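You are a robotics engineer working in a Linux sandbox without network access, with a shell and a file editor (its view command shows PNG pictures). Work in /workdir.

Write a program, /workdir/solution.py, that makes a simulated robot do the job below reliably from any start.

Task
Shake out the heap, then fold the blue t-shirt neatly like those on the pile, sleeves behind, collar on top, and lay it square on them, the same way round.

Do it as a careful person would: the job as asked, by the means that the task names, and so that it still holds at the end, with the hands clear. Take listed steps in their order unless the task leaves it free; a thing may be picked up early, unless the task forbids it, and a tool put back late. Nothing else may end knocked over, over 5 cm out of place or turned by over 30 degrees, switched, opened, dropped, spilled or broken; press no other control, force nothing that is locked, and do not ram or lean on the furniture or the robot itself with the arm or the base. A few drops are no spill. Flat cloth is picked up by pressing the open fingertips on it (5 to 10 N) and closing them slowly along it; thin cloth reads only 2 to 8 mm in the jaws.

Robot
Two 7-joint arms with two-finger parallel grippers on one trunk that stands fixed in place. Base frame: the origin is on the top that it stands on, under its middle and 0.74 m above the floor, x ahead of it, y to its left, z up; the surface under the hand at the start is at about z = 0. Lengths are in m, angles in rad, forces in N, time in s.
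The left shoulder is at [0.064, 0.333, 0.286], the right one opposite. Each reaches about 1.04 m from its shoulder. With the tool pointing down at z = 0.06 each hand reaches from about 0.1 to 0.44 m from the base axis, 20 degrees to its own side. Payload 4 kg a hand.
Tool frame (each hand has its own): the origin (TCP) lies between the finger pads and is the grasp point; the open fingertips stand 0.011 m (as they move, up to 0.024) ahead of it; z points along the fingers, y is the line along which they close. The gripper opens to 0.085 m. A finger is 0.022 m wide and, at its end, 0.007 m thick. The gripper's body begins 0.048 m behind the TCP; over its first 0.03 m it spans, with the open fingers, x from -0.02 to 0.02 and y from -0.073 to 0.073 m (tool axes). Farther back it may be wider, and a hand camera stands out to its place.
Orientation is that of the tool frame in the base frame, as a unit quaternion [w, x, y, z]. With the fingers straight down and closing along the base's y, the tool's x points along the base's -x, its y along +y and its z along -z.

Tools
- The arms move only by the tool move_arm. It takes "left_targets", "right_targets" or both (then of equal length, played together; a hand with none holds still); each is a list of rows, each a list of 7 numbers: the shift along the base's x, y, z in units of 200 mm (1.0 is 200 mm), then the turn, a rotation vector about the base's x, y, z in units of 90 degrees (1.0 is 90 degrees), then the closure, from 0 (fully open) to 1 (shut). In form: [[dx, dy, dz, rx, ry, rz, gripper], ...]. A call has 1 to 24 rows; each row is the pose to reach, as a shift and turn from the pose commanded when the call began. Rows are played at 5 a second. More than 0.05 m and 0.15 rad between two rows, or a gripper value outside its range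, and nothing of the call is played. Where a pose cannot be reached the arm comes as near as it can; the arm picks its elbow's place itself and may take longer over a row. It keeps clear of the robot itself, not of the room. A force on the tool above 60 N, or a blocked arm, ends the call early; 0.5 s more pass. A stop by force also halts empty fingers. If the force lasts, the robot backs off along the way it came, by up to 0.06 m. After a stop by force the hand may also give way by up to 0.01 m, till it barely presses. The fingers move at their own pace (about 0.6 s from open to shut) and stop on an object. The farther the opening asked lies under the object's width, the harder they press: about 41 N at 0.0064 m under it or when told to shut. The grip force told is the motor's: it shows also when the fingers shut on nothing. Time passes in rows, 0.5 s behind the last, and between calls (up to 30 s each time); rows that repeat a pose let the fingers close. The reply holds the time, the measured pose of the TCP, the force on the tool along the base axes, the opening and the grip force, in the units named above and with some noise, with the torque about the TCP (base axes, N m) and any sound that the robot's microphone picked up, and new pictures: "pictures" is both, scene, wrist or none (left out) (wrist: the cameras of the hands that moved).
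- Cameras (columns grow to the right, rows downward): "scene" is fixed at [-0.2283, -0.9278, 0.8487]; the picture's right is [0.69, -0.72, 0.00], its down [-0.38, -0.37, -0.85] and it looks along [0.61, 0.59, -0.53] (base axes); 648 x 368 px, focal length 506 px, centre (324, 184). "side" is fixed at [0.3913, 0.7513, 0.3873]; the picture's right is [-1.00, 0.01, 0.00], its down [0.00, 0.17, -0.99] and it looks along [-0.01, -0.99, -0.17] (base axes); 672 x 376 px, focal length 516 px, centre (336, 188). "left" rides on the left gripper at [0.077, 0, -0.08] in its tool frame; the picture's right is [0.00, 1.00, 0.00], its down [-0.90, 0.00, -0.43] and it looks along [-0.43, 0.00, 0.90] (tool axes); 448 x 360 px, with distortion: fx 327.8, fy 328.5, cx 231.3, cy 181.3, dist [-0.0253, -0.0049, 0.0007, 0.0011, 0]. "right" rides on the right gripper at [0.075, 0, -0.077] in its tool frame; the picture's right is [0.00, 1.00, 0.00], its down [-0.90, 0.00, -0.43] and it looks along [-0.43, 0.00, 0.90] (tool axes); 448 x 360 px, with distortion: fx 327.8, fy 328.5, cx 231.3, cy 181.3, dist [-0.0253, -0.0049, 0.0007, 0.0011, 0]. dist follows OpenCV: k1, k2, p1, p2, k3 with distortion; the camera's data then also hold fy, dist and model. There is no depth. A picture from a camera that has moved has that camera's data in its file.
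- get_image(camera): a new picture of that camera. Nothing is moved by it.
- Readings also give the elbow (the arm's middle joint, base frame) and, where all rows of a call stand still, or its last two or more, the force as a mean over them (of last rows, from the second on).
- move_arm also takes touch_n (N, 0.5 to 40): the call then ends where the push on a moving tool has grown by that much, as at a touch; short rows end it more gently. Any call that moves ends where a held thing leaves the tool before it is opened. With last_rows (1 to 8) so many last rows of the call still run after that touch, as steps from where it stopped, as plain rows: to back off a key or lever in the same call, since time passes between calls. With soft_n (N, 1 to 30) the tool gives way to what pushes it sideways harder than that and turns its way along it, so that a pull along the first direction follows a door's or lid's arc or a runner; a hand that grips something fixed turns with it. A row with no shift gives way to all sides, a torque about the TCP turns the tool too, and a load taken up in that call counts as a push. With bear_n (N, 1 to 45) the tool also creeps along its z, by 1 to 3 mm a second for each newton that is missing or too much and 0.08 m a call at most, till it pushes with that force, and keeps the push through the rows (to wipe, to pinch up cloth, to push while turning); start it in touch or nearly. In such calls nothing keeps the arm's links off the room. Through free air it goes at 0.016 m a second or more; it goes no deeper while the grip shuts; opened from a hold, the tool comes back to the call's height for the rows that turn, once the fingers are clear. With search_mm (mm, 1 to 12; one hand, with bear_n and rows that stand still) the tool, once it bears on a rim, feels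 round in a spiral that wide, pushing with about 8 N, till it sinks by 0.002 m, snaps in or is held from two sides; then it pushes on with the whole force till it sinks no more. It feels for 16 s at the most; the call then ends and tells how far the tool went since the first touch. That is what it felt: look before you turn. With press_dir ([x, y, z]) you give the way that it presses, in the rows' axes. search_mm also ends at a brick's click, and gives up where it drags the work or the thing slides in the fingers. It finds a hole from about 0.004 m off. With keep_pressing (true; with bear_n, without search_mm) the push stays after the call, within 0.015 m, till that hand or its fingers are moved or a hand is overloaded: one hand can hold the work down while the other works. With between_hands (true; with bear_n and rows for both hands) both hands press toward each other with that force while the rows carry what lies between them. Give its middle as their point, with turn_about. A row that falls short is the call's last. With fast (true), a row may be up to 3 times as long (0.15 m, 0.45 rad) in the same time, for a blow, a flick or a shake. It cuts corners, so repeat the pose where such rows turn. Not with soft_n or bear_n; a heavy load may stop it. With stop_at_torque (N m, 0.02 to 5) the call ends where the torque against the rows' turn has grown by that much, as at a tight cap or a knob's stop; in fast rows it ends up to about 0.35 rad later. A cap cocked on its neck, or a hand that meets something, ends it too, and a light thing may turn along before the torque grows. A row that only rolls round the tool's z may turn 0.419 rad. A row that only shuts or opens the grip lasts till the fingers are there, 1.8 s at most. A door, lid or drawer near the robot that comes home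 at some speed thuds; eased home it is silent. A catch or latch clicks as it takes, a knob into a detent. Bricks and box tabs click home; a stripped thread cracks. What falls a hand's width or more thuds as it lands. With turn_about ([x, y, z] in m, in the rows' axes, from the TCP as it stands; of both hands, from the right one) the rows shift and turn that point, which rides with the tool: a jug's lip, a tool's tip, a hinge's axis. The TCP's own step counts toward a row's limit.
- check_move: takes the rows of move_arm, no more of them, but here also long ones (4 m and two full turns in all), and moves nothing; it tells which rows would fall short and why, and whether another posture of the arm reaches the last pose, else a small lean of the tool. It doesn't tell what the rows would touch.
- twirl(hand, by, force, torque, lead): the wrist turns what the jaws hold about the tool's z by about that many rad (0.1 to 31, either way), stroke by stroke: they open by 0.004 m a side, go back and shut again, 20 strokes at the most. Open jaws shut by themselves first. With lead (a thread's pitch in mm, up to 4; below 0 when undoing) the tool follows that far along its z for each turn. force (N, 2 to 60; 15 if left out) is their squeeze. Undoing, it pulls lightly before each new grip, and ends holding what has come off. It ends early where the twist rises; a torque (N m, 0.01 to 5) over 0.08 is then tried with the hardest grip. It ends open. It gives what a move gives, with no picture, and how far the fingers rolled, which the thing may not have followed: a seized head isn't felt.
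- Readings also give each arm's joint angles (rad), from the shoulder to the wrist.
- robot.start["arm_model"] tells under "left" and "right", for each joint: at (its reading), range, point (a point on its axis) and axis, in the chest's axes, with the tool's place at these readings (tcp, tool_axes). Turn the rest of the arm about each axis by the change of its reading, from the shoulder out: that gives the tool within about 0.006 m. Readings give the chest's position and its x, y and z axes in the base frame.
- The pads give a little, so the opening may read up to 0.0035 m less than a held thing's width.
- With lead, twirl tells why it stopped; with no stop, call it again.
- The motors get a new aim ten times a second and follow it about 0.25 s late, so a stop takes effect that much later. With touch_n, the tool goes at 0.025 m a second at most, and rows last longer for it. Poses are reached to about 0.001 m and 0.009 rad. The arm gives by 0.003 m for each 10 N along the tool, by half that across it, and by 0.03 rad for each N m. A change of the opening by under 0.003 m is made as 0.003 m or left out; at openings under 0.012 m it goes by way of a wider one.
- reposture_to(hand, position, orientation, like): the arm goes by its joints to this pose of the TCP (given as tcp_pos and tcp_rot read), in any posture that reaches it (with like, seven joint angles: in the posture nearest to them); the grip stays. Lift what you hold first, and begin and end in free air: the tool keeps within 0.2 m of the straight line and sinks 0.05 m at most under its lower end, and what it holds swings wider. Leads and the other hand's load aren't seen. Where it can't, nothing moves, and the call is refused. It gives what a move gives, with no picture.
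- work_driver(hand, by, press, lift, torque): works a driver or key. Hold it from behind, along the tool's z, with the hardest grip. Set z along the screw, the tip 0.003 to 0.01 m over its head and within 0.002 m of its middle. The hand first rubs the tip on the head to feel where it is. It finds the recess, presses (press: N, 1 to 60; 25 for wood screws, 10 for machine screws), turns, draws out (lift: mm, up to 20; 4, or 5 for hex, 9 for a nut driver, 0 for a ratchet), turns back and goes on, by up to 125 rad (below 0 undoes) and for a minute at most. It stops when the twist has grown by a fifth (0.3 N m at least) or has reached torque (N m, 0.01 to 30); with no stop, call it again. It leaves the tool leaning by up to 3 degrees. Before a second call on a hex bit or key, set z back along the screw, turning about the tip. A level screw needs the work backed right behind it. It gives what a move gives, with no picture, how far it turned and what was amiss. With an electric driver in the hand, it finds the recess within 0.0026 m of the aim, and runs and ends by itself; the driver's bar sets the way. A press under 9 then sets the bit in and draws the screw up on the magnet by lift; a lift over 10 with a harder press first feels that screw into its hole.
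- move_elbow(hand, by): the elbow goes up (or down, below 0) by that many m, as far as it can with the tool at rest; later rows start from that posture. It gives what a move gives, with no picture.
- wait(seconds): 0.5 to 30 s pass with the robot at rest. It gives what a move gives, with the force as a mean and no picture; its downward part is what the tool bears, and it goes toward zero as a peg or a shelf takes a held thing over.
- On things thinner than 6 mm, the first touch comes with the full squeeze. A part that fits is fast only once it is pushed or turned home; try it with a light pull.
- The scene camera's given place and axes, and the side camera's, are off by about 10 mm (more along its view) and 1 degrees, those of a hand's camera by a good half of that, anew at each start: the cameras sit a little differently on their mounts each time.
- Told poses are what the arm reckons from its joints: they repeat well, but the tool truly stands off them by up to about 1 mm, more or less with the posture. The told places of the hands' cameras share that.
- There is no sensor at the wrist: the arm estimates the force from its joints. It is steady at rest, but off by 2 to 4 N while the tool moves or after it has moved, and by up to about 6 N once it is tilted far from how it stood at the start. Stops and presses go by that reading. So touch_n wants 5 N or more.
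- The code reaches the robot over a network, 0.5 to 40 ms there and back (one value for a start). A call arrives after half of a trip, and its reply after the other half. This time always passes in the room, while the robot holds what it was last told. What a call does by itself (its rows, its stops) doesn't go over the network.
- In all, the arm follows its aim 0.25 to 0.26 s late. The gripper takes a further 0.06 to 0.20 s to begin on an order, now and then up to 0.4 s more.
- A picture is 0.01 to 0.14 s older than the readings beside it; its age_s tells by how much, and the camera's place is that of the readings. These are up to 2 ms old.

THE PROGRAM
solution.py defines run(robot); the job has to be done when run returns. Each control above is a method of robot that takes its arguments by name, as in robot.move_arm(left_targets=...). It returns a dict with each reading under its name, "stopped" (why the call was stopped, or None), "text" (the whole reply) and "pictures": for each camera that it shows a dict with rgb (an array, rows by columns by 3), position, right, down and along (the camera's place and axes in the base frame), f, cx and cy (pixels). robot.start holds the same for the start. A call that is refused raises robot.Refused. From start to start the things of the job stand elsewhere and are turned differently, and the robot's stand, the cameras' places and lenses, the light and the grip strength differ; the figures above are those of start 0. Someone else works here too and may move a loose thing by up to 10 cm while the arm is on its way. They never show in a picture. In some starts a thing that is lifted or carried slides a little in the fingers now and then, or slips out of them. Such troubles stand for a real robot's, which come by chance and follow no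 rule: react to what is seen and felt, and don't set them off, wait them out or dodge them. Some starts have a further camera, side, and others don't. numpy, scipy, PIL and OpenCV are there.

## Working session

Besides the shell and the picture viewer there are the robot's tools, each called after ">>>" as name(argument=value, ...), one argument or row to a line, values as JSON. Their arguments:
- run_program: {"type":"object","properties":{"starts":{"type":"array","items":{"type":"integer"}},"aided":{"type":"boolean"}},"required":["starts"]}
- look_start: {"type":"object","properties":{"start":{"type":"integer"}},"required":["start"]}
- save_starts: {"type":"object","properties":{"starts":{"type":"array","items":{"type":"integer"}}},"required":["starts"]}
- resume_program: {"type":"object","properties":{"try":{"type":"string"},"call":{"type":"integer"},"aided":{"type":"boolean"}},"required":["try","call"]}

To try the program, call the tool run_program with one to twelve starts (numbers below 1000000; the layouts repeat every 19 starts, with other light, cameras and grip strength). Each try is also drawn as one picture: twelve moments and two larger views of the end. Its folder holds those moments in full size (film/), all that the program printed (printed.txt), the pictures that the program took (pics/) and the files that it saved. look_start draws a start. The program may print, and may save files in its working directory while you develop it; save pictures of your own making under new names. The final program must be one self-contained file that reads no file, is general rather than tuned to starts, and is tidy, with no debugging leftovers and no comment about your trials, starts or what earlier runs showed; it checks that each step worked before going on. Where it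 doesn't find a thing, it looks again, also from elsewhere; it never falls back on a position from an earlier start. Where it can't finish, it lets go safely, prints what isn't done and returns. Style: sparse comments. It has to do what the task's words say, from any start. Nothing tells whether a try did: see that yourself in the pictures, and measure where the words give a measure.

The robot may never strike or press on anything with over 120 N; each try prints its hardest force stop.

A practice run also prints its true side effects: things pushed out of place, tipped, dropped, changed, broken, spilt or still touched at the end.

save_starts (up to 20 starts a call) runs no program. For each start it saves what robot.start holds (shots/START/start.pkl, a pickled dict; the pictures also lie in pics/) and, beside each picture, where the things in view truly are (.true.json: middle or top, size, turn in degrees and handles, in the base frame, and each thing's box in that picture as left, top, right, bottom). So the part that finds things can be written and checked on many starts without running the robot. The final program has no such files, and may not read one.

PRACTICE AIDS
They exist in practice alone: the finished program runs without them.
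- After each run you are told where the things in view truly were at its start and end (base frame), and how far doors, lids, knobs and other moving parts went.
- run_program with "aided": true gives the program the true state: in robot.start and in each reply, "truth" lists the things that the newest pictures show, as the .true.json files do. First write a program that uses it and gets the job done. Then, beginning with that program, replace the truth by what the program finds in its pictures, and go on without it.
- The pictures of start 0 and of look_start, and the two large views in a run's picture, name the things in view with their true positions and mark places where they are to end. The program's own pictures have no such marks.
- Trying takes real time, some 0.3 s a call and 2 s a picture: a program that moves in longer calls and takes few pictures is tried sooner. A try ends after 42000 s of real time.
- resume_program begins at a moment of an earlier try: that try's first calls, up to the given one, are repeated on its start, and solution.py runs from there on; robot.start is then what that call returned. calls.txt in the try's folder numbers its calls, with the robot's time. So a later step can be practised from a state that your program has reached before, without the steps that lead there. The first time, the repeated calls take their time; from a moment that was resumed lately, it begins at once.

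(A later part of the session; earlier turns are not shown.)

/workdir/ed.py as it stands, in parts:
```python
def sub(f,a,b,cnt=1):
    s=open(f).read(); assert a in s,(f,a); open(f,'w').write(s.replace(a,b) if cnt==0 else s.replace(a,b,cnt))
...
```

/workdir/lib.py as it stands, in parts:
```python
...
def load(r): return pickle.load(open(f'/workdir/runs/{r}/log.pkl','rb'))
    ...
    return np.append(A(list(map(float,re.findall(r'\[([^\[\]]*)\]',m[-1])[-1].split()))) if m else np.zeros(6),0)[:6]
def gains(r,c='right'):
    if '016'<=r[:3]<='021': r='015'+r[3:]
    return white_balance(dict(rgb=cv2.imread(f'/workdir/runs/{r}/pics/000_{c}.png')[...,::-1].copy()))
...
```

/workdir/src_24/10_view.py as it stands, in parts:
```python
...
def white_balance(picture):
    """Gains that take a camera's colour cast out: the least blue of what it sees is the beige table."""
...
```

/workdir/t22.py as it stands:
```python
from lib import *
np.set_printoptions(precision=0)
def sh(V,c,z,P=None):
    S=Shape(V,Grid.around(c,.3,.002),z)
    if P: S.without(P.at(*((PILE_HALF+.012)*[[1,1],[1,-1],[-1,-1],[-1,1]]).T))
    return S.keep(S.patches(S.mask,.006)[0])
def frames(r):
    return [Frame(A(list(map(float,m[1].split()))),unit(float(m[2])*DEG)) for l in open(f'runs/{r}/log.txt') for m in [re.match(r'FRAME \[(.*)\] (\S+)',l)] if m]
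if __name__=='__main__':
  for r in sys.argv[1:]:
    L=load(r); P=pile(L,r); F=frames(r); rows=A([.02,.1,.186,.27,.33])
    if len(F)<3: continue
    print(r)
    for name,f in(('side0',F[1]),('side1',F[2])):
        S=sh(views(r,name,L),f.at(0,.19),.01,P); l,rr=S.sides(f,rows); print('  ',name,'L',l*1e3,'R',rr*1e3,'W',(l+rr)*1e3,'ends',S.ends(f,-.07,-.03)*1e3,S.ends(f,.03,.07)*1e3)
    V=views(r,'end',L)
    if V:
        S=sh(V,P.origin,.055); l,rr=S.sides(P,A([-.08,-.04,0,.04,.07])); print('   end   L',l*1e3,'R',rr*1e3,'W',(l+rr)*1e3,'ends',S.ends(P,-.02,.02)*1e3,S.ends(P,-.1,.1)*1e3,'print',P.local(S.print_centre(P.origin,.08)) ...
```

>>> run_program(
  starts=[766,785,804,823,842,861,880,899,918,937,956,975],
  aided=true,
)

```text
start 766: the program ran to its end; ended at 303 s after 155 calls; force stops 0; side effects: none; picture: runs/025_start766/film.png
truly, at the start (base frame, m): blue t-shirt middle [0.19, -0.191, 0.034], its own corners (two of the hem, then the upper outer ends) [[0.094, -0.186, 0.002], [0.178, -0.227, 0.001], [0.248, -0.271, 0.001], [0.175, -0.087, 0.001]], the middle of its top edge [0.294, -0.17, 0.009], 23% lying open; label feeder middle [-0.034, 0.52, 0.038], turned -90.0 degrees
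truly, at the end (base frame, m): blue t-shirt middle [-0.131, -0.374, 0.062], its own corners (two of the hem, then the upper outer ends) [[-0.057, -0.35, 0.051], [-0.116, -0.387, 0.042], [-0.074, -0.396, 0.042], [-0.088, -0.401, 0.06]], the middle of its top edge [-0.04, -0.38, 0.042], 23% lying open; folded blue t-shirt middle [-0.14, -0.376, 0.03], turned -85.0 degrees; folded blue t-shirt middle [-0.146, -0.37, 0.01], turned -87.0 degrees
truly, parts that move: dispatch carton front flap turns from -90 (shut) to 60 (open) degrees: 6 at the start, 6 to 6 on the way, 6 at the end
The shirt lies folded on the pile.

start 785: the program ran to its end; ended at 300 s after 151 calls; force stops 0; side effects: none; picture: runs/025_start785/film.png
truly, at the start (base frame, m): blue t-shirt middle [0.19, -0.191, 0.034], its own corners (two of the hem, then the upper outer ends) [[0.094, -0.186, 0.002], [0.178, -0.227, 0.001], [0.248, -0.271, 0.001], [0.175, -0.087, 0.001]], the middle of its top edge [0.294, -0.17, 0.009], 23% lying open
truly, at the end (base frame, m): blue t-shirt middle [-0.144, -0.363, 0.06], its own corners (two of the hem, then the upper outer ends) [[-0.079, -0.34, 0.066], [-0.063, -0.376, 0.047], [-0.106, -0.358, 0.054], [-0.109, -0.333, 0.068]], the middle of its top edge [-0.049, -0.358, 0.054], 23% lying open; folded blue t-shirt middle [-0.14, -0.376, 0.03], turned -85.0 degrees; folded blue t-shirt middle [-0.146, -0.37, 0.01], turned -87.0 degrees
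The shirt lies folded on the pile.

start 804: the program ran to its end; ended at 299 s after 146 calls; force stops 0; side effects: none; picture: runs/025_start804/film.png
truly, at the start (base frame, m): blue t-shirt middle [0.19, -0.191, 0.034], its own corners (two of the hem, then the upper outer ends) [[0.094, -0.186, 0.002], [0.178, -0.227, 0.001], [0.248, -0.271, 0.001], [0.175, -0.087, 0.001]], the middle of its top edge [0.294, -0.17, 0.009], 23% lying open; label feeder middle [-0.034, 0.52, 0.038], turned -90.0 degrees
truly, at the end (base frame, m): blue t-shirt middle [-0.149, -0.375, 0.057], its own corners (two of the hem, then the upper outer ends) [[-0.079, -0.347, 0.046], [-0.083, -0.374, 0.049], [-0.105, -0.355, 0.052], [-0.113, -0.354, 0.065]], the middle of its top edge [-0.041, -0.379, 0.062], 25% lying open; folded blue t-shirt middle [-0.14, -0.376, 0.03], turned -85.0 degrees; folded blue t-shirt middle [-0.146, -0.37, 0.01], turned -87.0 degrees
truly, parts that move: dispatch carton front flap turns from -90 (shut) to 60 (open) degrees: 6 at the start, 6 to 6 on the way, 6 at the end; dispatch carton left flap turns from -90 (shut) to 60 (open) degrees: 7 at the start, 7 to 7 on the way, 7 at the end
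The shirt lies folded on the pile.

start 823: the program ran to its end; ended at 439 s after 200 calls; force stops 0; side effects: none; picture: runs/025_start823/film.png
truly, at the start (base frame, m): blue t-shirt middle [0.19, -0.191, 0.034], its own corners (two of the hem, then the upper outer ends) [[0.094, -0.186, 0.002], [0.177, -0.227, 0.001], [0.248, -0.271, 0.001], [0.175, -0.087, 0.001]], the middle of its top edge [0.294, -0.17, 0.009], 23% lying open; label feeder middle [-0.034, 0.52, 0.038], turned -90.0 degrees
truly, at the end (base frame, m): blue t-shirt middle [0.215, -0.127, 0.005], its own corners (two of the hem, then the upper outer ends) [[0.162, 0.106, 0.002], [-0.015, -0.081, 0.006], [0.14, -0.326, 0.001], [0.399, -0.061, 0.015]], the middle of its top edge [0.343, -0.244, 0.002], 92% lying open; folded blue t-shirt middle [-0.14, -0.376, 0.03], turned -85.0 degrees; folded blue t-shirt middle [-0.146, -0.37, 0.01], turned -87.0 degrees
truly, parts that move: dispatch carton front flap turns from -90 (shut) to 60 (open) degrees: 6 at the start, 6 to 6 on the way, 6 at the end
Starting anew: stopped in row 3 (right hand): the held thing left the tool; the commanded pose is now the measured one.
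Looking again: a pose is out of reach.
Stopped: the shirt does not come to lie open.
Not done: the shirt is not stacked.

start 842: the program ran to its end; ended at 431 s after 197 calls; force stops 0; side effects: none; picture: runs/025_start842/film.png
truly, at the start (base frame, m): blue t-shirt middle [0.19, -0.191, 0.034], its own corners (two of the hem, then the upper outer ends) [[0.094, -0.186, 0.002], [0.177, -0.227, 0.001], [0.248, -0.271, 0.001], [0.175, -0.087, 0.001]], the middle of its top edge [0.294, -0.17, 0.009], 23% lying open; label feeder middle [-0.034, 0.52, 0.038], turned -90.0 degrees
truly, at the end (base frame, m): blue t-shirt middle [0.222, -0.022, 0.019], its own corners (two of the hem, then the upper outer ends) [[0.226, -0.06, 0.006], [0.239, -0.165, 0.013], [0.185, -0.183, 0.016], [0.279, 0.118, 0.011]], the middle of its top edge [0.255, 0.009, 0.024], 29% lying open; mailer middle [0.01, 0.15, -0.208], turned -90.0 degrees
truly, parts that move: dispatch carton front flap turns from -90 (shut) to 60 (open) degrees: 6 at the start, 6 to 6 on the way, 6 at the end; mailer left outer wall turns from 90 (shut) to 0 (open) degrees: -0 at the start, -0 to -0 on the way, -0 at the end; mailer left inner wall turns from 90 (shut) to 0 (open) degrees: -0 at the start, -0 to -0 on the way, -0 at the end
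Looking again: stopped in row 3 (right hand): the arm was blocked (upper arm on something outside); the commanded pose is now the measured one.
Starting anew: the cloth slipped from a hand.
Starting anew: a pose is out of reach.
Stopped: the shirt does not come to lie open.
Not done: the shirt is not shaken out, folded or stacked.

start 861: the program ran to its end; ended at 335 s after 159 calls; force stops 0; side effects: none; picture: runs/025_start861/film.png
truly, at the start (base frame, m): blue t-shirt middle [0.19, -0.191, 0.034], its own corners (two of the hem, then the upper outer ends) [[0.094, -0.186, 0.002], [0.178, -0.227, 0.001], [0.248, -0.271, 0.001], [0.175, -0.087, 0.001]], the middle of its top edge [0.294, -0.17, 0.009], 23% lying open; label feeder middle [-0.034, 0.52, 0.038], turned -90.0 degrees
truly, at the end (base frame, m): blue t-shirt middle [-0.13, -0.375, 0.059], its own corners (two of the hem, then the upper outer ends) [[-0.083, -0.339, 0.044], [-0.113, -0.381, 0.042], [-0.061, -0.427, 0.042], [-0.095, -0.331, 0.062]], the middle of its top edge [-0.044, -0.381, 0.042], 27% lying open; folded blue t-shirt middle [-0.14, -0.376, 0.03], turned -85.0 degrees; folded blue t-shirt middle [-0.146, -0.37, 0.01], turned -87.0 degrees
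truly, parts that move: dispatch carton front flap turns from -90 (shut) to 60 (open) degrees: 6 at the start, 6 to 6 on the way, 6 at the end; dispatch carton left flap turns from -90 (shut) to 60 (open) degrees: 7 at the start, 7 to 7 on the way, 7 at the end
Looking again: stopped in row 4 (left hand): the arm was blocked (upper arm on something outside); the commanded pose is now the measured one.
Folding it anew: the shirt lies on the pile, but it is not square.
Stopped: no second try in this experiment.
Not done: the shirt is not neatly folded and stacked.

start 880: the program ran to its end; ended at 282 s after 140 calls; force stops 0; side effects: none; picture: runs/025_start880/film.png
truly, at the start (base frame, m): blue t-shirt middle [0.19, -0.191, 0.034], its own corners (two of the hem, then the upper outer ends) [[0.094, -0.186, 0.002], [0.177, -0.227, 0.001], [0.248, -0.271, 0.001], [0.175, -0.087, 0.001]], the middle of its top edge [0.294, -0.17, 0.009], 23% lying open; label feeder middle [-0.034, 0.52, 0.038], turned -90.0 degrees
truly, at the end (base frame, m): blue t-shirt middle [-0.142, -0.375, 0.059], its own corners (two of the hem, then the upper outer ends) [[-0.082, -0.343, 0.045], [-0.095, -0.405, 0.047], [-0.086, -0.401, 0.042], [-0.097, -0.351, 0.052]], the middle of its top edge [-0.041, -0.373, 0.068], 25% lying open; folded blue t-shirt middle [-0.14, -0.376, 0.03], turned -85.0 degrees; folded blue t-shirt middle [-0.146, -0.37, 0.01], turned -87.0 degrees
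Starting anew: stopped in row 3 (left hand): the arm was blocked (upper arm on something outside); the commanded pose is now the measured one.
The shirt lies folded on the pile.

start 899: the program ran to its end; ended at 312 s after 150 calls; force stops 0; side effects: none; picture: runs/025_start899/film.png
truly, at the start (base frame, m): blue t-shirt middle [0.19, -0.191, 0.034], its own corners (two of the hem, then the upper outer ends) [[0.094, -0.186, 0.002], [0.177, -0.227, 0.001], [0.248, -0.271, 0.001], [0.175, -0.087, 0.001]], the middle of its top edge [0.294, -0.17, 0.009], 23% lying open; label feeder middle [-0.034, 0.52, 0.038], turned -90.0 degrees
truly, at the end (base frame, m): blue t-shirt middle [-0.148, -0.371, 0.058], its own corners (two of the hem, then the upper outer ends) [[-0.079, -0.326, 0.05], [-0.067, -0.394, 0.055], [-0.103, -0.377, 0.063], [-0.089, -0.337, 0.054]], the middle of its top edge [-0.046, -0.389, 0.055], 26% lying open; folded blue t-shirt middle [-0.14, -0.376, 0.03], turned -85.0 degrees; folded blue t-shirt middle [-0.146, -0.37, 0.01], turned -87.0 degrees
truly, parts that move: dispatch carton front flap turns from -90 (shut) to 60 (open) degrees: 6 at the start, 6 to 6 on the way, 6 at the end
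The shirt lies folded on the pile.

start 918: the program ran to its end; ended at 324 s after 156 calls; force stops 0; side effects: none; picture: runs/025_start918/film.png
truly, at the start (base frame, m): blue t-shirt middle [0.19, -0.191, 0.034], its own corners (two of the hem, then the upper outer ends) [[0.094, -0.186, 0.002], [0.177, -0.227, 0.001], [0.248, -0.271, 0.001], [0.175, -0.087, 0.001]], the middle of its top edge [0.294, -0.17, 0.009], 23% lying open; label feeder middle [-0.034, 0.52, 0.038], turned -90.0 degrees
truly, at the end (base frame, m): blue t-shirt middle [-0.132, -0.377, 0.06], its own corners (two of the hem, then the upper outer ends) [[-0.096, -0.349, 0.046], [-0.1, -0.398, 0.042], [-0.062, -0.405, 0.042], [-0.093, -0.334, 0.045]], the middle of its top edge [-0.036, -0.376, 0.049], 26% lying open; folded blue t-shirt middle [-0.14, -0.376, 0.03], turned -85.0 degrees; folded blue t-shirt middle [-0.146, -0.37, 0.01], turned -87.0 degrees
truly, parts that move: dispatch carton front flap turns from -90 (shut) to 60 (open) degrees: 6 at the start, 6 to 6 on the way, 6 at the end
The shirt lies folded on the pile.

start 937: the program ran to its end; ended at 350 s after 164 calls; force stops 0; side effects: none; picture: runs/025_start937/film.png
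truly, at the start (base frame, m): blue t-shirt middle [0.19, -0.191, 0.034], its own corners (two of the hem, then the upper outer ends) [[0.094, -0.186, 0.002], [0.177, -0.227, 0.001], [0.248, -0.271, 0.001], [0.175, -0.087, 0.001]], the middle of its top edge [0.294, -0.17, 0.009], 23% lying open; label feeder middle [-0.034, 0.52, 0.038], turned -90.0 degrees
truly, at the end (base frame, m): blue t-shirt middle [-0.146, -0.373, 0.057], its own corners (two of the hem, then the upper outer ends) [[-0.081, -0.339, 0.048], [-0.078, -0.377, 0.051], [-0.124, -0.367, 0.056], [-0.101, -0.326, 0.058]], the middle of its top edge [-0.042, -0.379, 0.064], 26% lying open; folded blue t-shirt middle [-0.14, -0.376, 0.03], turned -85.0 degrees; folded blue t-shirt middle [-0.146, -0.37, 0.01], turned -87.0 degrees; dispatch carton front flap middle [-0.28, -0.65, -0.03], turned to 6.0 degrees (shut -90.0, open 60.0)
truly, parts that move: dispatch carton left flap turns from -90 (shut) to 60 (open) degrees: 7 at the start, 7 to 7 on the way, 7 at the end; dispatch carton front flap turns from -90 (shut) to 60 (open) degrees: 6 at the start, 6 to 6 on the way, 6 at the end
The shirt lies folded on the pile.

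start 956: the program ran to its end; ended at 325 s after 159 calls; force stops 0; side effects: none; picture: runs/025_start956/film.png
truly, at the start (base frame, m): blue t-shirt middle [0.19, -0.191, 0.034], its own corners (two of the hem, then the upper outer ends) [[0.094, -0.186, 0.002], [0.177, -0.227, 0.001], [0.248, -0.271, 0.001], [0.175, -0.087, 0.001]], the middle of its top edge [0.294, -0.17, 0.009], 23% lying open; label feeder middle [-0.034, 0.52, 0.038], turned -90.0 degrees
truly, at the end (base frame, m): blue t-shirt middle [-0.131, -0.377, 0.058], its own corners (two of the hem, then the upper outer ends) [[-0.082, -0.347, 0.052], [-0.099, -0.459, 0.043], [-0.008, -0.419, 0.031], [-0.103, -0.4, 0.046]], the middle of its top edge [-0.041, -0.357, 0.039], 27% lying open; folded blue t-shirt middle [-0.14, -0.376, 0.03], turned -85.0 degrees; folded blue t-shirt middle [-0.146, -0.37, 0.01], turned -87.0 degrees
truly, parts that move: dispatch carton front flap turns from -90 (shut) to 60 (open) degrees: 6 at the start, 6 to 6 on the way, 6 at the end
Folding it anew: the shirt lies on the pile, but it is larger than those below and it reaches over their edges and it is not square.
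Stopped: no second try in this experiment.
Not done: the shirt is not neatly folded and stacked.

start 975: the program ran to its end; ended at 404 s after 182 calls; force stops 0; side effects: none; picture: runs/025_start975/film.png
truly, at the start (base frame, m): blue t-shirt middle [0.19, -0.191, 0.034], its own corners (two of the hem, then the upper outer ends) [[0.094, -0.186, 0.002], [0.178, -0.227, 0.001], [0.248, -0.271, 0.001], [0.175, -0.087, 0.001]], the middle of its top edge [0.294, -0.17, 0.009], 23% lying open; label feeder middle [-0.034, 0.52, 0.038], turned -90.0 degrees
truly, at the end (base frame, m): blue t-shirt middle [-0.144, -0.374, 0.057], its own corners (two of the hem, then the upper outer ends) [[-0.069, -0.336, 0.049], [-0.08, -0.383, 0.057], [-0.104, -0.387, 0.056], [-0.09, -0.34, 0.051]], the middle of its top edge [-0.058, -0.388, 0.042], 26% lying open; folded blue t-shirt middle [-0.14, -0.376, 0.03], turned -85.0 degrees; folded blue t-shirt middle [-0.146, -0.37, 0.01], turned -87.0 degrees
The shirt lies folded on the pile.
```

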